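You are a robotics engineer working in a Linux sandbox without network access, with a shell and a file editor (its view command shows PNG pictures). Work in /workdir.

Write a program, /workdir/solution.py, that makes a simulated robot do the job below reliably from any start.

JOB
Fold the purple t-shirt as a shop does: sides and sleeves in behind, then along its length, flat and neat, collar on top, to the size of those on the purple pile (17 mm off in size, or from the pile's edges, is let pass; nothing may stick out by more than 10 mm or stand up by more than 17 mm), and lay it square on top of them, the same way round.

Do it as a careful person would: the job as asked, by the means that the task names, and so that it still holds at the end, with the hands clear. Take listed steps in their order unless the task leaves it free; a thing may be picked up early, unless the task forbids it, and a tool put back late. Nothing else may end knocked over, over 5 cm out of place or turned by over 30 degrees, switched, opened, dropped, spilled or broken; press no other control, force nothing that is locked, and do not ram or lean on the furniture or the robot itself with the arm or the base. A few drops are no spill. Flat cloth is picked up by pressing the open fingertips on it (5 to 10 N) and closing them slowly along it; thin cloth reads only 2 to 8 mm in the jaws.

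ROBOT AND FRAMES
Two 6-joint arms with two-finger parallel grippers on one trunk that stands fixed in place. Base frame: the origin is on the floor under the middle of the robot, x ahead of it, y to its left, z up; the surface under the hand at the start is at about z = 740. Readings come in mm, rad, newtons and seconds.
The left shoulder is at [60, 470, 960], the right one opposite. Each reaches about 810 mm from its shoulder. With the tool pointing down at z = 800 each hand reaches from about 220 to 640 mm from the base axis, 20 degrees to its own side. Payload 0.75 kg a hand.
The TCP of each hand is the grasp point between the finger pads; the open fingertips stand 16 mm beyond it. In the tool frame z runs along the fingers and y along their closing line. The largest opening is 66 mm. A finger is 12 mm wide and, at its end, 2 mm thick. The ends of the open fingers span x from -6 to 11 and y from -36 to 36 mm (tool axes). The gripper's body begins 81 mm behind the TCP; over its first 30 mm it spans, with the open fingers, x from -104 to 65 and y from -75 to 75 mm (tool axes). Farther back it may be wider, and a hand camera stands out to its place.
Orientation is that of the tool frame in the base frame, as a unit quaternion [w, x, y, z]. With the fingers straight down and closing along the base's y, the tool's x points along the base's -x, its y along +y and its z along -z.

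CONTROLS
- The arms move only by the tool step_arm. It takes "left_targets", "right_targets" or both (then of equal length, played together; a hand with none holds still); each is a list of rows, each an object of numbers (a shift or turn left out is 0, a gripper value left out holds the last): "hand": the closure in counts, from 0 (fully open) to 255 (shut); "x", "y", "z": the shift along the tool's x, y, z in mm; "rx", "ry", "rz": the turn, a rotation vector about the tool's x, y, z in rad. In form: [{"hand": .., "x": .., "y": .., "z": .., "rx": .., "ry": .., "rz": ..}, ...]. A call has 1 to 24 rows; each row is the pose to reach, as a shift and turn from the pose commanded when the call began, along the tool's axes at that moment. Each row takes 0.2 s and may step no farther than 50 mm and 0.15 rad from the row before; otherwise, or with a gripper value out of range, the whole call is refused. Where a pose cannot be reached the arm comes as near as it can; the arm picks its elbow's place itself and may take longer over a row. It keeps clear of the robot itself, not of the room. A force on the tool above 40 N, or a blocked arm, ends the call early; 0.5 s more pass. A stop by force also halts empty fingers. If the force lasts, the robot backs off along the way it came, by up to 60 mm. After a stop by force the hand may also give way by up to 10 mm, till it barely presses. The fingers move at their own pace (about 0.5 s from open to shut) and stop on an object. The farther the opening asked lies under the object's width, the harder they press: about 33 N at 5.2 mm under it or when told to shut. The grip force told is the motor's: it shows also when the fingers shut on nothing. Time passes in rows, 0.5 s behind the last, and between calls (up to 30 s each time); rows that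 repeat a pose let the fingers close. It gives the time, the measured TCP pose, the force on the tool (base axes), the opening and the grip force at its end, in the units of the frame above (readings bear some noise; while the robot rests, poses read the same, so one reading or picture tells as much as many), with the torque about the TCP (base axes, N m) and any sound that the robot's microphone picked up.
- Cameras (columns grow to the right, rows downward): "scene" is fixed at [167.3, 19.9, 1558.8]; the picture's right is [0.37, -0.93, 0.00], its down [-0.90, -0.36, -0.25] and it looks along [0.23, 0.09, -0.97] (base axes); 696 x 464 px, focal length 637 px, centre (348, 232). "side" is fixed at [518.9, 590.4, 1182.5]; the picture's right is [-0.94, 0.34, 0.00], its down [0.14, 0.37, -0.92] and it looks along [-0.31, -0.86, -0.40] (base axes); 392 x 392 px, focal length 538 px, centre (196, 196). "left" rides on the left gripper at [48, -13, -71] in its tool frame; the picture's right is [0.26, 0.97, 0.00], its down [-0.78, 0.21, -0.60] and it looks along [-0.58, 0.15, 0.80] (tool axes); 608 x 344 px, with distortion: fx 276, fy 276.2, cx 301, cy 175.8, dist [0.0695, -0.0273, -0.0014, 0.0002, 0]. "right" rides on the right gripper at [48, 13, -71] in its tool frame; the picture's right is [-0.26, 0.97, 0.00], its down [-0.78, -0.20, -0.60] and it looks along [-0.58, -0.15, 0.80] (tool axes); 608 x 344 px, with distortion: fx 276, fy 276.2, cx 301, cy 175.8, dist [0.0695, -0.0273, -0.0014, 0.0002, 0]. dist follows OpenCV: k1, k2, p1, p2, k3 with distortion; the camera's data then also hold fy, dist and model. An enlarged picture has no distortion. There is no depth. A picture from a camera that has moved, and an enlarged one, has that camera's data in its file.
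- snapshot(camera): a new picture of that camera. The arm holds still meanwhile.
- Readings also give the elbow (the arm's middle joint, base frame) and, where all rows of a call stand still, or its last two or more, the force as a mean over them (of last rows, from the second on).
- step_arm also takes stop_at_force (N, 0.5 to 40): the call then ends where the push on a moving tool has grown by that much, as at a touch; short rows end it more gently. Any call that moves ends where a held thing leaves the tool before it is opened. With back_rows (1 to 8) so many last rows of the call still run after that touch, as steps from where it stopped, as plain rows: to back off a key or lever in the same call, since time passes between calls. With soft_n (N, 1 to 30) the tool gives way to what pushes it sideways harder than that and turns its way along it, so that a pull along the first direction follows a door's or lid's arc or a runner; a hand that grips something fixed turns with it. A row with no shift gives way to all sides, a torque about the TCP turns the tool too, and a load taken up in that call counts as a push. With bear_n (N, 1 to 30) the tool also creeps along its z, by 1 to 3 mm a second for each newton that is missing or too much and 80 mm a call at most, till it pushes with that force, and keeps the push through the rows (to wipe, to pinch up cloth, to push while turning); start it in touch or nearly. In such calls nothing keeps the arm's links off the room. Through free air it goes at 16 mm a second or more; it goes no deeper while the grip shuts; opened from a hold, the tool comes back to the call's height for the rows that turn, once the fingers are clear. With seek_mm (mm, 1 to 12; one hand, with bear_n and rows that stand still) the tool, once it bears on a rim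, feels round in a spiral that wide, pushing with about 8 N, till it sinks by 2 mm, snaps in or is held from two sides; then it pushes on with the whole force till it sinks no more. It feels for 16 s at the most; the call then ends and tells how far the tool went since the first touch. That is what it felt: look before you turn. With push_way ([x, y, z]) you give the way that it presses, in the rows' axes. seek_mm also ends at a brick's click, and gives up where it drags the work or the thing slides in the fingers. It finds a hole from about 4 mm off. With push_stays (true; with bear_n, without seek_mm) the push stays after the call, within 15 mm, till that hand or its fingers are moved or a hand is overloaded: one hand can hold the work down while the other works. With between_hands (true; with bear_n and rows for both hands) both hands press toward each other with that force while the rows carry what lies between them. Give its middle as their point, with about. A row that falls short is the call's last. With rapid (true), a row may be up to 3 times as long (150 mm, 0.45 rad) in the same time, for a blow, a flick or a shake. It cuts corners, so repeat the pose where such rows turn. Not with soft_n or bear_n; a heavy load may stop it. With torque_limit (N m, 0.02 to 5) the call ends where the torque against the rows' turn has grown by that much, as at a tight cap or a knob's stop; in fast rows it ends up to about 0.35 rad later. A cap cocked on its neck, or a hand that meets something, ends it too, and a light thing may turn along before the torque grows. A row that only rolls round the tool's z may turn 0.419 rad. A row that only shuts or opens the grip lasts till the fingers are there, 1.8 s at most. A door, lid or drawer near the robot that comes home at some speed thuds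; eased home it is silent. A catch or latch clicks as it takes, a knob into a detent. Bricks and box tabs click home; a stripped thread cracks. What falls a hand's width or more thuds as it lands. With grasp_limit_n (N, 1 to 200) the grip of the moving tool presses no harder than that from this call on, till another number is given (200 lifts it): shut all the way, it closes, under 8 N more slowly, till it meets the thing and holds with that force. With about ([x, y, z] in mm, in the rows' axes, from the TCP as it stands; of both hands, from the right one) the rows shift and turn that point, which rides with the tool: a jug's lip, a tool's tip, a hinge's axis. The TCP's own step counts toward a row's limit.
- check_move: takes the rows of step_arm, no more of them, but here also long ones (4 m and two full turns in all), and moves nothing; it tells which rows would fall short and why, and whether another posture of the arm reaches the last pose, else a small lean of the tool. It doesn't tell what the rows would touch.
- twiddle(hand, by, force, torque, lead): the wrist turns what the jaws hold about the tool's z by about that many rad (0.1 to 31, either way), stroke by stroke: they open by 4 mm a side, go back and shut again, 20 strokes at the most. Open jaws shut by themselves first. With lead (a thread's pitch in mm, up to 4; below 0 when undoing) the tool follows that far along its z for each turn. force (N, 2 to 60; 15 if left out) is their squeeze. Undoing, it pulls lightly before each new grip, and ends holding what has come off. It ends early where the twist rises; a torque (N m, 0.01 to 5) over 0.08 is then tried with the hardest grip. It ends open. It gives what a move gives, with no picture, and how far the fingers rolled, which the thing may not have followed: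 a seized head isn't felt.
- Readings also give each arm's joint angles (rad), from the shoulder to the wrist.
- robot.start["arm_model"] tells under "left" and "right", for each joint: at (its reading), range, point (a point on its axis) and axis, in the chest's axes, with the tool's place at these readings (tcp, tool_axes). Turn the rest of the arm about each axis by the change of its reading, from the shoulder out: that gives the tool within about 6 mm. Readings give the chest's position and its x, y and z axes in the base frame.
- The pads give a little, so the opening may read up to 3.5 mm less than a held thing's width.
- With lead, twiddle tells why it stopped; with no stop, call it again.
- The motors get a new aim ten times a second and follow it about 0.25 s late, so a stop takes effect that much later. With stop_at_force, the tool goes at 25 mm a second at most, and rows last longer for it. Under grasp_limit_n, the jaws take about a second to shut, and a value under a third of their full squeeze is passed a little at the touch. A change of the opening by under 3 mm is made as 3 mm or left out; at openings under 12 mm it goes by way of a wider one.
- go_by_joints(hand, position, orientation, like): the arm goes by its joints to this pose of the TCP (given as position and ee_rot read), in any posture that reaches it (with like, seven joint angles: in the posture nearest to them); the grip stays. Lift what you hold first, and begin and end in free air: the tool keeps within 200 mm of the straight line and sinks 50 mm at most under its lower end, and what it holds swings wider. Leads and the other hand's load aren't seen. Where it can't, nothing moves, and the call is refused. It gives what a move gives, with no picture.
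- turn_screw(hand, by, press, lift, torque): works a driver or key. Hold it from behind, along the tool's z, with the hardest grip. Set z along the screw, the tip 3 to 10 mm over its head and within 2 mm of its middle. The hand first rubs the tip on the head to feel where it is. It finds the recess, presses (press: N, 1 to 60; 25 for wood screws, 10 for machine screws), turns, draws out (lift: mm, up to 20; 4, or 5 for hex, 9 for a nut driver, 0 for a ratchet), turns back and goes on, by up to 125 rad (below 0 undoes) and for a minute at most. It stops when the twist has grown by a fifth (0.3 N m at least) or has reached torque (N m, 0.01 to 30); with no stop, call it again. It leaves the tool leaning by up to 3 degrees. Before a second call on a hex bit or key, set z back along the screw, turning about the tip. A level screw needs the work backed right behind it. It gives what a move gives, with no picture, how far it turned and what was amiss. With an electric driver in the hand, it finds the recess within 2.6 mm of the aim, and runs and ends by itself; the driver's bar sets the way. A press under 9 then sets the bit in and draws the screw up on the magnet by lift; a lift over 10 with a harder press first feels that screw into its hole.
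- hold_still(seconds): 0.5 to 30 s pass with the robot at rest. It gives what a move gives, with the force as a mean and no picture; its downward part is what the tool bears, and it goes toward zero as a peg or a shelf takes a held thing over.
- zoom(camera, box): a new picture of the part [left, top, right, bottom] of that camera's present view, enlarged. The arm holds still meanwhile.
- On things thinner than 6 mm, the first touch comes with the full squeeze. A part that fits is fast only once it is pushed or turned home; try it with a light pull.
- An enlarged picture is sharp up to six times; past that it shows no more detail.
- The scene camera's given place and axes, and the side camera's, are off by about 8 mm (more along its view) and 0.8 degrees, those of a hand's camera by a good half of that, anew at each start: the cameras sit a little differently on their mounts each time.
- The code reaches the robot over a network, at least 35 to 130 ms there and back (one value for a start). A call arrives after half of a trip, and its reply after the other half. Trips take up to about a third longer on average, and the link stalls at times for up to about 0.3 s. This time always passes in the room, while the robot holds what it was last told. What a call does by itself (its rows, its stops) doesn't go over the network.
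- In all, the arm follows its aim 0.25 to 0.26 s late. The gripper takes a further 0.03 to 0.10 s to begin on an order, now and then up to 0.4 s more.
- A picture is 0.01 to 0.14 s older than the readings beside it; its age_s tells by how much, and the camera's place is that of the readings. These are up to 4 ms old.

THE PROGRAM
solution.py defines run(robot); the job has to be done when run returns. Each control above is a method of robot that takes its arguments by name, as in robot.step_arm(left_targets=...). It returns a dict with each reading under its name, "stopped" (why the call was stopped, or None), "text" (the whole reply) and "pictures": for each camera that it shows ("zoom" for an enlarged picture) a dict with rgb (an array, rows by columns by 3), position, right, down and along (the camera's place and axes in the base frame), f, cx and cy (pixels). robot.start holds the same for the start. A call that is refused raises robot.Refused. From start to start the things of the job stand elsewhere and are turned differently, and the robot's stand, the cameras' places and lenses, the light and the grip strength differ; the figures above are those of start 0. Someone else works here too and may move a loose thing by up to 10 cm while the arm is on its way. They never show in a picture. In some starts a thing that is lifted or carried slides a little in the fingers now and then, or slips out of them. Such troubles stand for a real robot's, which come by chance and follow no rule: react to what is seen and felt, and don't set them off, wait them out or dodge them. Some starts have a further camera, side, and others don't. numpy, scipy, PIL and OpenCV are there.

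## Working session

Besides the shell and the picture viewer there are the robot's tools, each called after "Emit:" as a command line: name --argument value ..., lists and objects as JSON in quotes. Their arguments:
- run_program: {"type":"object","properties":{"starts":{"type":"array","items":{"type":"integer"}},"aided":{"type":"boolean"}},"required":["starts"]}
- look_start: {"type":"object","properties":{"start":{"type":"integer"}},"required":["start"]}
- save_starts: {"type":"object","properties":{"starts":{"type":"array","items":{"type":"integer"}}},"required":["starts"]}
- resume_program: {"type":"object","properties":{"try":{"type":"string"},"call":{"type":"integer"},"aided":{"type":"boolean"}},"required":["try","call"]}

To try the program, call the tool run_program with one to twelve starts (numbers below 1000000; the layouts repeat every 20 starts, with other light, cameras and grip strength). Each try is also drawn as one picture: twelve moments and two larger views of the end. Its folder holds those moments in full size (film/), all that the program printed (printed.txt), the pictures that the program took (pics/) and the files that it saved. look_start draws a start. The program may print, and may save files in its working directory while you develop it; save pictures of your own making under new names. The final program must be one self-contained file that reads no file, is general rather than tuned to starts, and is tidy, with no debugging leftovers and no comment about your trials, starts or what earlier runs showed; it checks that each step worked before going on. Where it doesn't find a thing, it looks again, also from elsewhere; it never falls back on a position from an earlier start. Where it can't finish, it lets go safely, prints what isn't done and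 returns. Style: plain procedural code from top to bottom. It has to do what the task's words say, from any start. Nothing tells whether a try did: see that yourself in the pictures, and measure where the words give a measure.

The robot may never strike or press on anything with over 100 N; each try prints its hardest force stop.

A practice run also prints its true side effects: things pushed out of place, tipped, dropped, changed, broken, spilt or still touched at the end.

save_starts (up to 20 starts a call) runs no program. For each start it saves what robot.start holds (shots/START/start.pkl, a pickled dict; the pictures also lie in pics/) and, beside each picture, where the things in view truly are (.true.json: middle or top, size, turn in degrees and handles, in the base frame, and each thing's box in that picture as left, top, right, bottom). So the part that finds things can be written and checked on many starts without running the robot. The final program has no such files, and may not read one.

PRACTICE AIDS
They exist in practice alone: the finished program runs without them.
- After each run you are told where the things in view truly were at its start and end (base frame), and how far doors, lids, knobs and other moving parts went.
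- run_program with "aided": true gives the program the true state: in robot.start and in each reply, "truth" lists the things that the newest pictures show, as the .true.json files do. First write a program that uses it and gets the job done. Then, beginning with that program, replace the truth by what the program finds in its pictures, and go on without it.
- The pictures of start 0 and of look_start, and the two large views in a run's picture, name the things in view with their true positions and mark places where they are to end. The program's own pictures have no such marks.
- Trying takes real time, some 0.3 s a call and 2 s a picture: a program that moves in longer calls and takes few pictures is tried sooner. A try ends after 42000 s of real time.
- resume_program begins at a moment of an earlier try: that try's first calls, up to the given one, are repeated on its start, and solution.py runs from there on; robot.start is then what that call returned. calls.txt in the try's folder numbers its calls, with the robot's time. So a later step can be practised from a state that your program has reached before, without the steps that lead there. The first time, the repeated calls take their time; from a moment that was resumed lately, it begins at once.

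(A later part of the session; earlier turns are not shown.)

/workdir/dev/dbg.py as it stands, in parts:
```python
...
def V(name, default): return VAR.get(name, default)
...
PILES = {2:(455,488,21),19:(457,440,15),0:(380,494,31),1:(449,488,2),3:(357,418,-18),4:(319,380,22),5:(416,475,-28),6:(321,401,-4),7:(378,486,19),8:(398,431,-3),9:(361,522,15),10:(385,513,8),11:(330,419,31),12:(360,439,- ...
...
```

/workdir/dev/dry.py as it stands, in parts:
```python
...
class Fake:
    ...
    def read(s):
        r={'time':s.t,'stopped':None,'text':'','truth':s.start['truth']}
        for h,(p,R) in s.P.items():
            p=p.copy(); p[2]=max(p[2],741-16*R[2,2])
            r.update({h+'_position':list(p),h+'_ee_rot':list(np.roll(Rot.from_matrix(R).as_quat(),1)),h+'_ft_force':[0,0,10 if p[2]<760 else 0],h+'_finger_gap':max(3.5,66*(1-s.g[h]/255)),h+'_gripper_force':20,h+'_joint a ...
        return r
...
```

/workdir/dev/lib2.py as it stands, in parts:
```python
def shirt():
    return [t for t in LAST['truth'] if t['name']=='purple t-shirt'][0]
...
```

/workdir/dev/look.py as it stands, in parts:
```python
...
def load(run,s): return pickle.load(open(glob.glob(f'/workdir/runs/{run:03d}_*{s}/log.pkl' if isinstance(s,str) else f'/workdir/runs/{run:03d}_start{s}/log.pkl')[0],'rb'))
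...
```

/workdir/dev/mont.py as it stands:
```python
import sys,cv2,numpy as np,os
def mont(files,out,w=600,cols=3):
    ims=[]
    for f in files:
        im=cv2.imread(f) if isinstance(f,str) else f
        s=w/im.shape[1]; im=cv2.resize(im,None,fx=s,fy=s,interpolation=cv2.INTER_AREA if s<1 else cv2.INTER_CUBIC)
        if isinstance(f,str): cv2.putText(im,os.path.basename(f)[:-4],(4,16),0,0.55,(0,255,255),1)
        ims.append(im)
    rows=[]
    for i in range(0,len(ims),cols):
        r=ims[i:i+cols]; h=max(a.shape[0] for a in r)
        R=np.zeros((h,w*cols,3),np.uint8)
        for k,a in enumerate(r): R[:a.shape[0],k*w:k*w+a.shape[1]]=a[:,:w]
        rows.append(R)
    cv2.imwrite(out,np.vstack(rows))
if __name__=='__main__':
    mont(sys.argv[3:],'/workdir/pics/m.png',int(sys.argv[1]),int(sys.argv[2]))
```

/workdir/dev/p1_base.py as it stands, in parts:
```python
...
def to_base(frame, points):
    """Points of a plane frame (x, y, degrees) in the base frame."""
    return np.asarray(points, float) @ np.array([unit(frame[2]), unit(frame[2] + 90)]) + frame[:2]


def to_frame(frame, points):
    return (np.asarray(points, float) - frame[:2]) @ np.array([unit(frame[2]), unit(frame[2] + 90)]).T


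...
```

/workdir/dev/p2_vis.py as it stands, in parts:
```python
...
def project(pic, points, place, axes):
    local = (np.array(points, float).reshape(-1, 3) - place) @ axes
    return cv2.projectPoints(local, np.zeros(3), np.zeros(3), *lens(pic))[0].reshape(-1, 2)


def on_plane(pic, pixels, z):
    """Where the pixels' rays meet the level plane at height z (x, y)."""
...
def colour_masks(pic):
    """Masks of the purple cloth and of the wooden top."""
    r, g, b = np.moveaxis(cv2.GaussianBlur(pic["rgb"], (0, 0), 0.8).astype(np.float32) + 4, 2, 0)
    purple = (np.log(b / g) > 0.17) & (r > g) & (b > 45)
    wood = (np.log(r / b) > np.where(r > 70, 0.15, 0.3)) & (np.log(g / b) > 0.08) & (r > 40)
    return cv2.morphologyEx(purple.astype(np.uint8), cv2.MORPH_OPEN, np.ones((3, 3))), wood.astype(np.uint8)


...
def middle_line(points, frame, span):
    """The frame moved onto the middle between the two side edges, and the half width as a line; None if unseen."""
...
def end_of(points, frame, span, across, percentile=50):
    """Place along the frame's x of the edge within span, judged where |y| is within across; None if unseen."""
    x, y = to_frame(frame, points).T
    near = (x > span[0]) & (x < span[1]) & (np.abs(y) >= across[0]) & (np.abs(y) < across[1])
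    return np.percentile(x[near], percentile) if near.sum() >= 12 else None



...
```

View /workdir/pics/m.png

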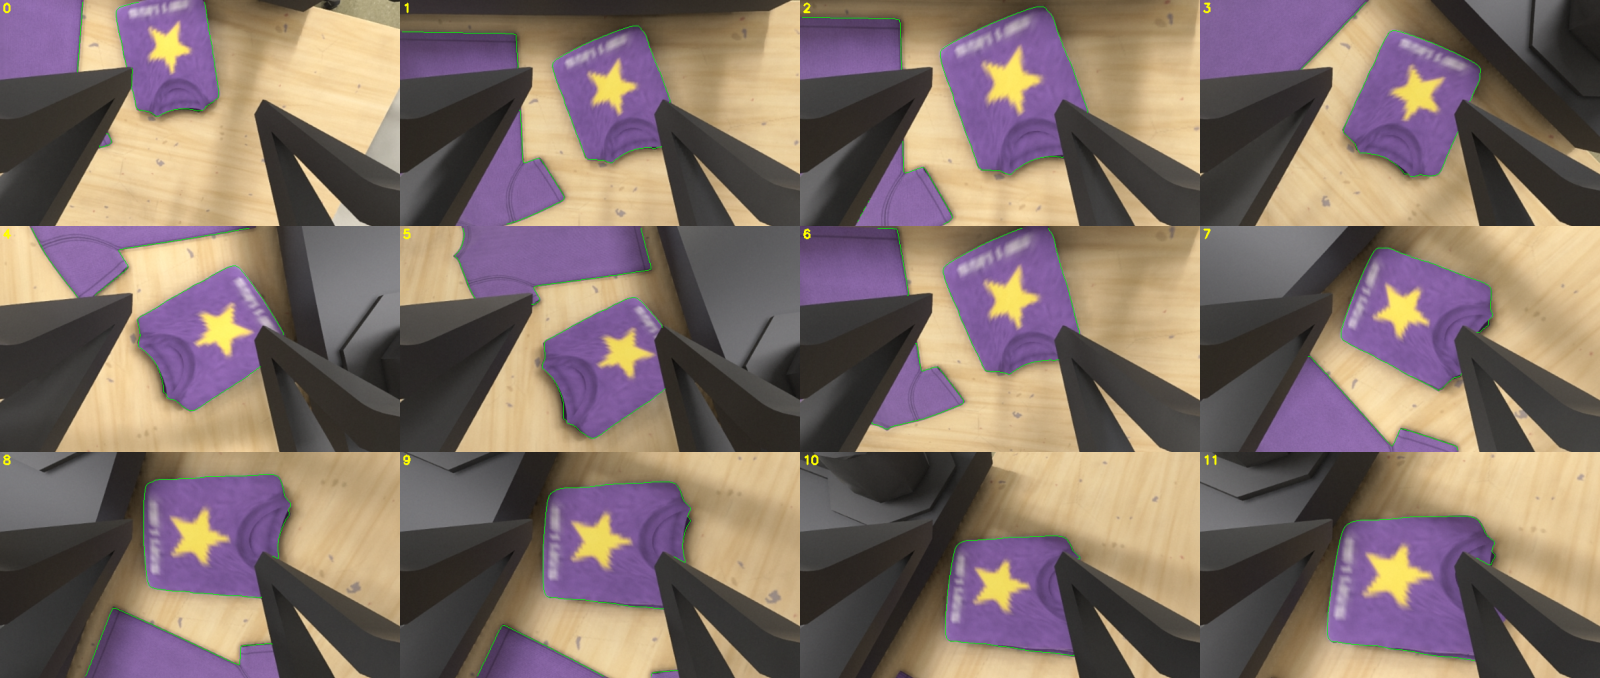

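```bash
cd /workdir/dev; cat > pv.py <<'EOF'
PILE_TOP = 782.0
PILE_EDGE = 774.0    # height of the rounded edges of the pile's top shirt


def joint_axes(model, angles):
    """Direction and one point of each joint's axis, in the base frame, at these joint readings."""
    turn, shift, lines = np.eye(3), np.array(NOW["chest position"], float), []
    for axis, point, at, angle in zip(model["axis"], model["point"], model["at"], angles):
        axis, point = turn @ axis / max(np.linalg.norm(axis), 1e-9), turn @ point + shift
        lines.append((axis, point))
        step = Rot.from_rotvec(axis * (angle - at)).as_matrix()
        turn, shift = step @ turn, point + step @ (shift - point)
    return np.moveaxis(lines, 0, 1)


def pose_error(posture, offsets):
    """Turn (rotation vector) and shift of the fingertips from where they are read, for these joint offsets."""
    directions, points = posture["joints"]
    return offsets[:7] @ directions, offsets[:7] @ np.cross(directions, posture["tip"] - points)


def corrected(pic, offsets):
    turn, shift = pose_error(pic, offsets)
    turn = Rot.from_rotvec(turn + pic["axes"] @ offsets[7:]).as_matrix()
    return {**pic, "place": pic["tip"] + shift + turn @ (pic["place"] - pic["tip"]), "axes": turn @ pic["axes"]}


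def pile_pixels(pic, side):
    """Pixels of the outline and the print of the largest patch of cloth on that side that is the size of a folded shirt."""
    purple, wood = colour_masks(pic)
    count, labels, stats, _ = cv2.connectedComponentsWithStats(purple)
    for label in 1 + np.argsort(-stats[1:, 4])[:4]:
        contours = cv2.findContours((labels == label).astype(np.uint8), cv2.RETR_LIST, cv2.CHAIN_APPROX_NONE)[0]
        px = np.vstack(contours).reshape(-1, 2)
        middle, size, turn = cv2.minAreaRect(on_plane(pic, px, PILE_EDGE).astype(np.float32))
        if side * middle[1] > 250 and 140 < min(size) and max(size) < 290:
            inside = np.all((px > 2) & (px < np.array(purple.shape[::-1]) - 3), axis=1)
            clear = cv2.dilate(wood, np.ones((5, 5)))[px[:, 1], px[:, 0]] > 0
            return px[inside & clear], np.r_[middle, (turn + 45) % 90 - 45]
    return None


def measure_packet(points, frame):
    """Frame (middle and direction of the collar) and size of a folded shirt from its edge points; None if unseen."""
    for _ in range(2):
        seen = middle_line(points, frame, (-85, 70))
        if seen is None:
            return None
        frame, half = seen
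        fold, collar = end_of(points, frame, (-150, -95), (0, 65), 35), end_of(points, frame, (70, 150), (0, 85), 95)
        if fold is None or collar is None:
            return None
        middle = (fold + collar) / 2
        frame = np.r_[to_base(frame, [middle, 0]), frame[2]]
    return frame, np.array([collar - fold, 2 * np.polyval(half, middle)])


def fit_offsets(pics):
    """The joint offsets and the turn of the camera on its mount with which all pictures agree on the pile."""
    spread = np.radians([1, 1, 0.01, 1, 2.5, 2.5, 2.5, 0.4, 0.4, 0.4])
    boxes = [project(pic, np.c_[to_base(pic["pile"], [(-100, -85), (-100, 85), (100, 85), (100, -85)]), [PILE_EDGE] * 4],
                     pic["place"], pic["axes"]) for pic in pics]

    def roughly(x):
        places = np.array([on_plane(corrected(pic, x * spread), box, PILE_EDGE) for pic, box in zip(pics, boxes)])
        return np.r_[(places - places.mean(0)).ravel() / 4, x]

    def finely(x):
        first, *others = [on_plane(corrected(pic, x * spread), pic["pixels"], PILE_EDGE + 2) for pic in pics]
        tree = cKDTree(first)
        return np.r_[np.concatenate([tree.query(points[::max(1, len(points) // 150)])[0] for points in others]), 3 * x]

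    x = least_squares(roughly, np.zeros(10), loss="soft_l1").x
    for scale in (5, 2):
        x = least_squares(finely, x, loss="cauchy", f_scale=scale).x
    log("fit", np.degrees(x * spread), np.median(finely(x)[:-10]))  #D
    return x * spread
EOF
cat > t7.py <<'EOF'
from t4 import *
from t4 import views as load_views
exec(open('pv.py').read())
def log(*a): global LL; LL=a
NOW={'chest position':[0,0,960]}
for s in map(int,sys.argv[1].split(',')):
    A=load_views(s,25); V=[p for p in A if p['tag']!='lay']; c=np.array(PILES[s],float); m=pickle.load(open(f'/workdir/shots/{s}/start.pkl','rb'))['arm_model']['left']
    for p in A: p['joints']=joint_axes(m,p['q'])
    for p in V:
        r=pile_pixels(p,1)
        if r is not None: p['pixels'],p['pile']=r
    lay=A[-1]
    print(s,len(V),[i for i,p in enumerate(V) if 'pile' not in p])
    for name,idx in (('all',[1,0,2,3,6,7,8,9,10,11]),('5',[1,0,8,10,11]),('4',[1,0,8,11]),('4b',[1,3,8,11]),('3',[1,8,11])):
        VV=[V[i] for i in idx if i<len(V) and 'pile' in V[i]]
        e=fit_offsets(VV)
        p=corrected(VV[0],e); f,size=measure_packet(on_plane(p,p['pixels'],PILE_EDGE),pile_pixels(p,1)[1])
        w,t=pose_error(lay,e)
        print('  '+name.ljust(4),f' pile {f-c} size {size} tip {np.r_[to_frame(f,(lay["tip"]+t)[:2]),lay["tip"][2]+t[2]]} yaw {np.degrees(w[2])-(f-c)[2]:.1f}',LL[1],round(LL[2],1))
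EOF
python3 -c "
import pickle; s=pickle.load(open('/workdir/shots/2/start.pkl','rb')); print([k for k in s]); print(s['arm_model']['left'])"; time python3 t7.py 2,4,6,7,16,3
```

```text
['stopped', 'text', 'time', 'left_position', 'left_ee_rot', 'left_ft_force', 'left_torque', 'left_finger_gap', 'left_gripper_force', 'left_joint angles', 'left_elbow', 'right_position', 'right_ee_rot', 'right_ft_force', 'right_torque', 'right_finger_gap', 'right_gripper_force', 'right_joint angles', 'right_elbow', 'chest position', 'chest axes', 'pictures', 'arm_model']
{'at': [1.04859, 0.21729, 0.0, 1.2617, 0.00122, 1.67813, 1.0458], 'range': [[-3.05433, 3.05433], [-1.81514, 1.22173], [0.0, 0.0], [0.03491, 3.10669], [-3.05433, 3.05433], [-1.8326, 2.19911], [-3.05433, 3.05433]], 'point': [[60.0, 470.0, -48.0], [60.0, 470.0, 0.0], [60.0, 470.0, 0.0], [121.3, 363.5, 280.1], [220.6, 190.9, 298.4], [270.3, 104.6, 307.6], [269.3, 105.9, 202.8]], 'axis': [[0.0, 0.0, -1.0], [0.8667, 0.4988, 0.0], [0.0, 0.0, 0.0], [0.8667, 0.4988, 0.0], [-0.4967, 0.8631, -0.0915], [0.8668, 0.4987, -0.0012], [0.0088, -0.013, 0.9999]], 'slides': [False, False, False, False, False, False, False], 'tcp': [268.6, 107.2, 107.8], 'tool_axes': [[-1.0, 0.0021, 0.0081], [0.0022, 0.9999, 0.0129], [-0.0081, 0.013, -0.9999]]}
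2 12 []
  all   pile [ 9.4 -7.6  0. ] size [217.2 176.4] tip [  3.4 -56.6 815.6] yaw -6.2 [ 2.7 -0.6 -0.  -0.5 -4.7 -1.4  0.9  0.8 -0.2 -0.2] 0.8
  5     pile [ 16.9 -53.7  -5.7] size [220.1 178.8] tip [  3.1 -56.6 817.2] yaw -6.6 [ 9.1 -0.1 -0.  -2.1 -4.5 -0.8  0.5  0.8 -0.1 -1.3] 0.9
  4     pile [ 19.1 -64.   -6.7] size [221.  179.5] tip [  1.9 -56.4 817.8] yaw -6.1 [10.5 -0.4 -0.  -2.1 -4.4 -1.   2.4  0.9 -1.1 -0.1] 0.8
  4b    pile [-1.   7.6  2.9] size [212.4 172.7] tip [  6.4 -53.1 810. ] yaw -5.8 [ 0.1 -0.  -0.   0.4 -4.1 -1.1  1.2  0.4  0.1  0. ] 0.8
  3     pile [-1.7  5.7  3.1] size [211.2 171.8] tip [  7.  -51.7 807.3] yaw -5.6 [ 0.1  0.6 -0.  -0.2 -3.9 -0.7  1.3  0.3 -0.  -0. ] 0.8
4 12 []
  all   pile [-1.1 -8.4  0.4] size [216.3 175.4] tip [-12.1 -41.2 803.6] yaw 3.8 [-0.9 -0.   0.  -0.5  5.3  0.2 -1.6  0.5  1.   0.1] 0.8
  5     pile [ -6.7 -13.5  -0.8] size [214.7 174.1] tip [-10.3 -39.4 800.9] yaw 4.3 [-0.   0.5  0.  -0.5  5.8  0.5 -2.2  0.1  1.5  0.1] 0.9
  4     pile [ -4.7 -13.3  -0.8] size [215.8 175.1] tip [-10.8 -40.5 802.8] yaw 4.1 [ 0.   0.3  0.  -0.6  5.5  0.6 -1.9  0.3  1.1  0.1] 0.8
  4b    pile [ -7.8 -10.9  -2.1] size [209.7 170. ] tip [ -9.2 -37.9 794.8] yaw 4.2 [-0.1  1.   0.   0.5  5.4 -0.5 -4.   0.1  2.2  0. ] 0.8
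  3     pile [ -6.3 -10.9  -1.7] size [209.7 170. ] tip [-10.4 -37.5 795.1] yaw 3.8 [-0.1  0.8  0.   0.7  5.3 -0.9 -3.4  0.2  1.8  0. ] 0.8
6 12 []
  all   pile [-5.3 -1.6  0.7] size [216.1 175.8] tip [  2.2 -40.  812.4] yaw 0.4 [-0.2 -0.6  0.   0.4  0.8  0.7 -0.1  0.5 -0.1 -0.1] 0.7
  5     pile [-7.  -3.   0.6] size [214.6 174.6] tip [  2.7 -38.6 809.6] yaw 0.6 [-0.1  0.1 -0.   0.2  1.   0.9 -0.   0.4 -0.  -0. ] 0.8
  4     pile [-7.6 -2.8  0.5] size [214.3 174.4] tip [  2.9 -38.4 809.6] yaw 0.6 [-0.1  0.  -0.   0.3  0.9  0.8 -0.1  0.4 -0.  -0. ] 0.7
  4b    pile [-8.3 -1.4  0.3] size [213.9 174.1] tip [  3.8 -38.9 809.7] yaw 0.6 [-0.1  0.1  0.   0.5  0.8  0.8 -0.3  0.2  0.   0. ] 0.7
  3     pile [-7.8 -2.6  0.3] size [214.2 174.3] tip [  3.4 -38.6 809.4] yaw 0.7 [-0.1  0.1 -0.   0.3  0.9  0.9 -0.3  0.4  0.   0. ] 0.7
7 12 []
  all   pile [  9.2 -52.9  -8.7] size [218.6 177.7] tip [  2.5 -54.8 812.2] yaw -4.3 [10.4 -0.3  0.  -0.8 -2.6 -0.6 -0.6  0.  -0.1 -0. ] 0.8
  5     pile [ 11.8 -67.5 -11.1] size [220.1 178.8] tip [  2.6 -55.3 813.4] yaw -4.3 [12.9 -0.3 -0.  -1.3 -2.7 -0.3 -0.4 -0.1 -0.4 -0.1] 0.8
  4     pile [2.9 4.4 3. ] size [214.9 174.8] tip [  0.1 -53.  809. ] yaw -5.3 [ 0.1 -0.2 -0.   0.2 -2.7 -1.1  1.2  0.1 -0.9 -0.1] 0.7
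  4b    pile [-1.1  3.3  2.8] size [211.8 172.4] tip [  2.  -50.8 804.5] yaw -4.8 [ 0.   0.7 -0.   0.1 -2.3 -0.9  0.4 -0.1 -0.2 -0.1] 0.6
  3     pile [-0.2  2.9  3. ] size [212.  172.6] tip [  1.5 -50.8 804.4] yaw -4.9 [ 0.   0.8 -0.  -0.1 -2.3 -0.9  0.6 -0.  -0.3 -0.2] 0.7
16 12 []
  all   pile [ 3.5 -4.9  0.6] size [215.9 175.5] tip [ -2.7 -43.7 801.6] yaw -1.6 [ 0.1 -0.1  0.  -0.   1.1 -1.5 -2.3  0.4  1.   0.1] 0.7
  5     pile [ 3.  -5.8  0.7] size [214.5 174.5] tip [ -2.2 -43.2 798.7] yaw -1.5 [ 0.1  0.6 -0.  -0.5  1.1 -1.3 -2.   0.4  0.7  0.1] 0.8
  4     pile [ 3.1 -5.2  0.8] size [214.6 174.5] tip [ -2.4 -43.2 799.2] yaw -1.6 [ 0.   0.4  0.  -0.3  1.1 -1.5 -2.   0.5  0.7  0.1] 0.7
  4b    pile [-0.9 -3.6  0.1] size [212.6 172.8] tip [ -0.8 -42.5 798.2] yaw -1.5 [ 0.   0.2 -0.   0.7  1.1 -1.8 -3.   0.1  1.4  0.1] 0.7
  3     pile [ 8.  -5.   1.6] size [216.3 175.7] tip [ -5.4 -43.8 800.8] yaw -2.2 [ 0.  -0.1 -0.  -0.3  0.8 -1.9 -1.   0.8  0.1  0.1] 0.7
3 12 []
  all   pile [8.  6.9 1.1] size [218.1 177.8] tip [ 13.1 -63.3 810. ] yaw -7.5 [ 0.5 -0.9  0.   0.1 -4.5 -2.  -2.3  0.4  0.6  0.1] 0.7
  5     pile [  4.9 -10.4  -1.8] size [216.7 176.8] tip [ 13.9 -61.6 807. ] yaw -7.2 [ 3.6 -0.  -0.  -0.5 -4.2 -1.7 -2.3  0.3  0.7  0.1] 0.7
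  4     pile [7.  7.5 1.6] size [216.6 176.7] tip [ 13.3 -61.9 807.6] yaw -7.3 [ 0.2 -0.2 -0.  -0.3 -4.2 -1.7 -2.2  0.3  0.7  0.1] 0.7
  4b    pile [4.5 9.6 2.3] size [213.9 174.6] tip [ 12.9 -60.6 805.2] yaw -7.7 [ 0.1  0.1 -0.   0.2 -4.3 -2.  -1.5  0.2  0.4  0.2] 0.7
  3     pile [5.9 8.3 2.6] size [215.  175.4] tip [ 11.9 -60.8 805.8] yaw -7.7 [ 0.1  0.   0.  -0.  -4.2 -1.9 -1.1  0.3  0.2  0.2] 0.8
real	0m31.309s
user	0m38.143s
sys	0m0.264s
```

```bash
cd /workdir/dev; ls ../runs | tail -22 | tr '\n' ' '; python3 - <<'EOF'
from look import *
L=load(23,7)
t=[x[1]['truth'] for x in L if x[1].get('truth')]
for a in t[0]: print(a)
print()
for a in t[-1]: print(a)
EOF
cat ../runs/023_start7/printed.txt | tail -20; ls ../runs/023_start7
```

```text
019_start5 019_start6 019_start7 019_start9 020_start0 021_start7 022_start7 023_start7 024_start0 024_start14 024_start17 024_start19 024_start2 024_start5 024_start6 024_start7 025_start16 025_start2 025_start3 025_start4 025_start6 025_start7 {'name': 'purple t-shirt', 'centre': [380.0, 3.0, 752.0], 'corners': [[485.0, 92.0, 744.0], [282.0, 89.0, 765.0], [286.0, -90.0, 756.0], [479.0, -89.0, 746.0]], 'top_z': 777.0, 'own_corners': [[490.0, -38.0, 746.0], [483.0, 38.0, 746.0], [408.0, -48.0, 755.0], [404.0, 51.0, 749.0]], 'lies_open': 0.28, 'neck': [489.0, 1.0, 742.0]}
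{'name': 'confetti tube', 'centre': [570.0, -474.0, 845.0], 'size': [44.0, 42.0, 150.0], 'yaw': -95.0, 'tilt': 0, 'foot_top_z': [770.0, 920.0]}
{'name': 'folded purple t-shirt', 'centre': [391.0, 485.0, 750.0], 'size': [189.0, 229.0, 21.0], 'yaw': -73.0, 'tilt': 0, 'foot_top_z': [738.0, 762.0]}
{'name': 'folded purple t-shirt', 'centre': [378.0, 486.0, 771.0], 'size': [189.0, 229.0, 21.0], 'yaw': -71.0, 'tilt': 0, 'foot_top_z': [761.0, 782.0]}

{'name': 'purple t-shirt', 'centre': [378.0, 484.0, 795.0], 'corners': [[434.0, 622.0, 788.0], [258.0, 533.0, 796.0], [320.0, 368.0, 797.0], [494.0, 435.0, 802.0]], 'top_z': 819.0, 'own_corners': [[447.0, 610.0, 788.0], [488.0, 480.0, 796.0], [394.0, 543.0, 787.0], [418.0, 450.0, 798.0]], 'lies_open': 0.27, 'neck': [470.0, 531.0, 789.0]}
{'name': 'folded purple t-shirt', 'centre': [378.0, 486.0, 771.0], 'size': [189.0, 229.0, 21.0], 'yaw': -71.0, 'tilt': 0, 'foot_top_z': [761.0, 782.0]}
{'name': 'folded purple t-shirt', 'centre': [391.0, 485.0, 750.0], 'size': [189.0, 229.0, 21.0], 'yaw': -73.0, 'tilt': 0, 'foot_top_z': [738.0, 762.0]}
{'name': 'confetti tube', 'centre': [570.0, -474.0, 845.0], 'size': [44.0, 42.0, 150.0], 'yaw': -95.0, 'tilt': 0, 'foot_top_z': [770.0, 920.0]}
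calls.txt
film
film.png
log.pkl
out.txt
pics
printed.txt
solution.py
```

```bash
cd /workdir/dev
python3 - <<'EOF'
from look import *
for s in (0,1,3,4,5,6,7,9,10,16,17,18):
    try: L=load(19,s)
    except Exception as e: continue
    o=f'{s:2d} '
    seen=set()
    for t,r,c in L:
        tt=[x for x in r.get('truth',[]) if x['name']=='purple t-shirt']
        if tt and t in('survey','side','hem_laid','packet','scooped','after') and 'scene' in r.get('pictures',{}): o+=f" {t}:{tt[0]['top_z']:.0f}/{tt[0]['centre'][2]:.0f}"
    print(o)
print(pickle.load(open('/workdir/shots/7/start.pkl','rb')).keys())
EOF
cat ../shots/7/pics/*scene*.true.json | head -c 900
```

```text
 0  survey:748/742 side:764/744 side:766/747 hem_laid:797/754 packet:781/752 scooped:802/758 after:838/798
 1  survey:748/742 side:770/744 side:768/747 hem_laid:796/754 packet:778/752 scooped:799/758 after:830/798
 3  survey:748/742 side:764/744 side:778/747 hem_laid:782/753 packet:779/753 scooped:803/757 after:834/799
 4  survey:748/742 side:772/744 side:768/747 hem_laid:805/754 packet:781/752 scooped:805/758 after:828/796
 5  survey:748/742 side:762/744 side:766/746 hem_laid:789/753 packet:777/751 scooped:799/756 after:822/792
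 6  survey:748/742 side:763/744 side:764/747 hem_laid:800/754 packet:791/752 scooped:805/758 after:828/799
 7  survey:748/742 side:769/744 side:767/747 hem_laid:780/752 packet:777/752 scooped:800/756 after:823/796
 9  survey:748/742 side:763/744 side:767/747 hem_laid:792/753 packet:777/752 scooped:798/756 after:828/798
10  survey:748/742 side:762/744 side:766/747 hem_laid:789/752 packet:775/752 scooped:795/756 after:826/796
17  survey:748/742 side:762/744 side:768/747 hem_laid:788/753 packet:781/752 scooped:799/756 after:827/800
18  survey:748/742 side:763/744 side:763/747 hem_laid:796/753 packet:776/751 scooped:799/756
dict_keys(['stopped', 'text', 'time', 'left_position', 'left_ee_rot', 'left_ft_force', 'left_torque', 'left_finger_gap', 'left_gripper_force', 'left_joint angles', 'left_elbow', 'right_position', 'right_ee_rot', 'right_ft_force', 'right_torque', 'right_finger_gap', 'right_gripper_force', 'right_joint angles', 'right_elbow', 'chest position', 'chest axes', 'pictures', 'arm_model'])
{"time_s": 0.0, "things": [{"name": "purple t-shirt", "centre": [431.0, 20.0, 742.0], "corners": [[546.0, 272.0, 743.0], [200.0, 186.0, 742.0], [200.0, -147.0, 742.0], [546.0, -232.0, 743.0]], "top_z": 748.0, "own_corners": [[200.0, -147.0, 742.0], [200.0, 186.0, 742.0], [546.0, 272.0, 743.0], [546.0, -232.0, 743.0]], "lies_open": 1.0, "neck": [634.0, 20.0, 742.0], "box": [188, 87, 526, 403]}, {"name": "confetti tube", "centre": [570.0, -474.0, 845.0], "size": [44.0, 42.0, 150.0], "yaw": -95.0, "tilt": 0, "foot_top_z": [770.0, 920.0]}, {"name": "folded purple t-shirt", "centre": [378.0, 486.0, 771.0], "size": [189.0, 229.0, 21.0], "yaw": -71.0, "tilt": 0, "foot_top_z": [761.0, 782.0], "box": [0, 233, 66, 345]}]}
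```

```bash
cd /workdir/dev; cat st.py; python3 st.py 19 7 91 | cut -c1-200; cat dry.py | head -70
```

```text
# state literal for a resume: st.py RUN START CALL
from look import *
import sys,re
run,s,call=sys.argv[1],sys.argv[2],int(sys.argv[3])
L=load(int(run),int(s)); p=[r['pictures']['scene'] for t,r,c in L if 'scene' in r.get('pictures',{}) and 'place' in r['pictures']['scene']][-1]
txt=open(f'../runs/{int(run):03d}_start{s}/out.txt').read()
print('def restore(robot):')
print(f"    VAR['start'] = {s}; VAR['side'] = {int(s)%20 in (0,1,6,7,16)}; VAR.update(VARIANTS.get('r', {{}}))")
print(f"    SCENE.update(place=np.array({p['place'].tolist()}), axes=np.array({p['axes'].tolist()}))")
for h in ('left','right'):
    print(f"    MOUNT['{h}'] = np.array({re.search('mount '+h+r' (\[.*?\])',txt)[1]})")
    a=L[call][2][h]; print(f"    AIM['{h}'] = [np.array({a[0].tolist()}), np.array({a[1].tolist()}), {a[2]}]")
print("    NOW.update(robot.start)")
m=re.search(r'^packet (\[.*?\]) (\S+) (\S+) (\S+) (\[.*?\])',txt,re.M)
if m: print(f"    return np.r_[to_base(np.array({m[1]}), [{m[2]} + {m[4]} / 2, 0]), {m[1]}[2]], np.array([{m[4]}, np.mean({m[5]})])")
def restore(robot):
    VAR['start'] = 7; VAR['side'] = True; VAR.update(VARIANTS.get('r', {}))
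    SCENE.update(place=np.array([110.10989320235824, 22.128163349655416, 1548.191915005489]), axes=np.array([[-0.022660536343700577, -0.9324065676917953, 0.3607000036288066], [-0.9997406987805729, 0.0
    MOUNT['left'] = np.array([45.6, -11.5, -66.5])
    AIM['left'] = [np.array([280.0, 310.0, 950.0]), np.array([[-0.9999999999999999, -4.1483107041175387e-16, -2.0597869332552478e-16], [-3.553611690502608e-16, 1.0, -1.5729462180839233e-16], [1.752872
    MOUNT['right'] = np.array([47.9, 11.9, -73.1])
    AIM['right'] = [np.array([280.0, -310.0, 950.0]), np.array([[-0.9999999999999999, 2.976196887084857e-16, -8.163765814447014e-17], [2.7662702771297875e-16, 1.0, -1.4784607986422581e-16], [2.2622312
    NOW.update(robot.start)
    return np.r_[to_base(np.array([234.4, -3.4, 1.8]), [50.7 + 213.8 / 2, 0]), [234.4, -3.4, 1.8][2]], np.array([213.8, np.mean([186.0, 184.5])])
import sys,pickle,numpy as np,os,copy
from scipy.spatial.transform import Rotation as Rot
from scipy.optimize import least_squares
class Fake:
    class Refused(Exception): pass
    def __init__(s,n):
        s.start=pickle.load(open(f'/workdir/shots/{n}/start.pkl','rb')); s.t=0; s.calls=0
        import json,glob
        s.start['truth']=json.load(open(glob.glob(f'/workdir/shots/{n}/pics/*scene*.true.json')[0]))['things']
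        s.q={h:np.array(s.start[h+'_joint angles']) for h in ('left','right')}
        s.P={h:(np.array(s.start[h+'_position']),Rot.from_quat(np.roll(s.start[h+'_ee_rot'],-1)).as_matrix()) for h in s.q}
        s.g={h:0 for h in s.q}; s.dry=True
    def fk(s,h,q):
        m=s.start['arm_model'][h]; p=np.array(m['tcp'],float); R=np.array(m['tool_axes']).T
        for j in range(6,-1,-1):
            if j==2: continue
            a=np.array(m['axis'][j]); Q=Rot.from_rotvec(a/np.linalg.norm(a)*(q[j]-m['at'][j])).as_matrix(); c=np.array(m['point'][j])
            p=c+Q@(p-c); R=Q@R
        return p+[0,0,960],R
    def ik(s,h,p,R):
        lim=np.array(s.start['arm_model'][h]['range']); lim[2]=[-1e-3,1e-3]
        def f(q):
            a,B=s.fk(h,q); return np.r_[a-p,200*Rot.from_matrix(B@R.T).as_rotvec(),0.3*(q-s.q[h])]
        r=least_squares(f,np.clip(s.q[h],lim[:,0]+1e-6,lim[:,1]-1e-6),bounds=lim.T,xtol=1e-5,ftol=1e-5)
        s.q[h]=r.x; return np.linalg.norm(r.fun[:6]),np.delete(np.minimum(r.x-lim[:,0],lim[:,1]-r.x),2).min()
    def read(s):
        r={'time':s.t,'stopped':None,'text':'','truth':s.start['truth']}
        for h,(p,R) in s.P.items():
            p=p.copy(); p[2]=max(p[2],741-16*R[2,2])
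            r.update({h+'_position':list(p),h+'_ee_rot':list(np.roll(Rot.from_matrix(R).as_quat(),1)),h+'_ft_force':[0,0,10 if p[2]<760 else 0],h+'_finger_gap':max(3.5,66*(1-s.g[h]/255)),h+'_gripper_force':20,h+'_joint angles':list(s.q[h])})
        return r
    def step_arm(s,left_targets=None,right_targets=None,**k):
        if k.get('stop_at_force')==8:
            h='left' if left_targets else 'right'; s.P[h]=(s.P[h][0]-[0,0,17],s.P[h][1]); return {**s.read(),'stopped':'as was asked',h+'_finger_gap':54}
        s.calls+=1; import traceback; who='>'.join(f.name for f in traceback.extract_stack()[2:-3])
        for h,rows in (('left',left_targets),('right',right_targets)):
            if not rows: continue
            p0,R0=s.P[h]; worst=[0,9,0,9,999]; pp,Rp=p0,R0
            for w in rows:
                p=p0+R0@[w['x'],w['y'],w['z']]; R=R0@Rot.from_rotvec([w['rx'],w['ry'],w['rz']]).as_matrix(); s.g[h]=w['hand']
                if np.linalg.norm(p-pp)>(150 if k.get("rapid") else 50) or Rot.from_matrix(Rp.T@R).magnitude()>(0.45 if k.get("rapid") else 0.15): print('  ROW TOO LONG',who,h)
                pp,Rp=p,R
                e,m=s.ik(h,p,R); d=np.linalg.norm(p-200*R[:,2]-[60,470 if h=='left' else -470,960])
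                pz=p.copy(); pz[2]=max(p[2],741-16*R[2,2])
                B=pz+np.array([[60,(-3 if h=="left" else 3),-65],[60,(-23 if h=="left" else 23),-65],[22,75,-81],[22,-75,-81],[-22,75,-81],[-22,-75,-81],[-104,22,-95],[-104,-22,-95]])@R.T
                slab=np.maximum(B[:,0]-180,B[:,2]-833).min()
                worst=[max(worst[0],e),min(worst[1],m),max(worst[2],d),min(worst[3],abs(s.q[h][5])),min(worst[4],slab,B[:,2].min()-742)]
            s.P[h]=(p,R)
            if worst[0]>3 or worst[1]<0.04 or worst[2]>582 or worst[3]<0.25 or worst[4]<float(os.environ.get('CL',-3)): print(f'  call {s.calls} {who} {h} to {np.round(p+16*R[:,2])} err {worst[0]:.0f} jmargin {worst[1]:.2f} wrist {worst[2]:.0f} q6 {worst[3]:.2f} clear {worst[4]:.0f}')
        s.t+=0.5+0.2*len(left_targets or right_targets); return s.read()
    def snapshot(s,camera): return {'pictures':{camera:s.start['pictures'].get(camera,s.start['pictures']['scene'])},'truth':s.start['truth']}
    def hold_still(s,**k): return s.read()
    def check_move(s,**k): return {'text':'dry'}
if __name__=='__main__':
    os.makedirs('/tmp/dry',exist_ok=True); os.chdir('/tmp/dry')
    for n in sys.argv[1:]:
        g={}; exec(compile(open('/workdir/solution.py').read(),'sol','exec'),g); g['DRY']=int(os.environ.get('DRY',1))
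        f=Fake(int(n)); print('start',n); g['run'](f); print(' time',round(f.t),'calls',f.calls)
```

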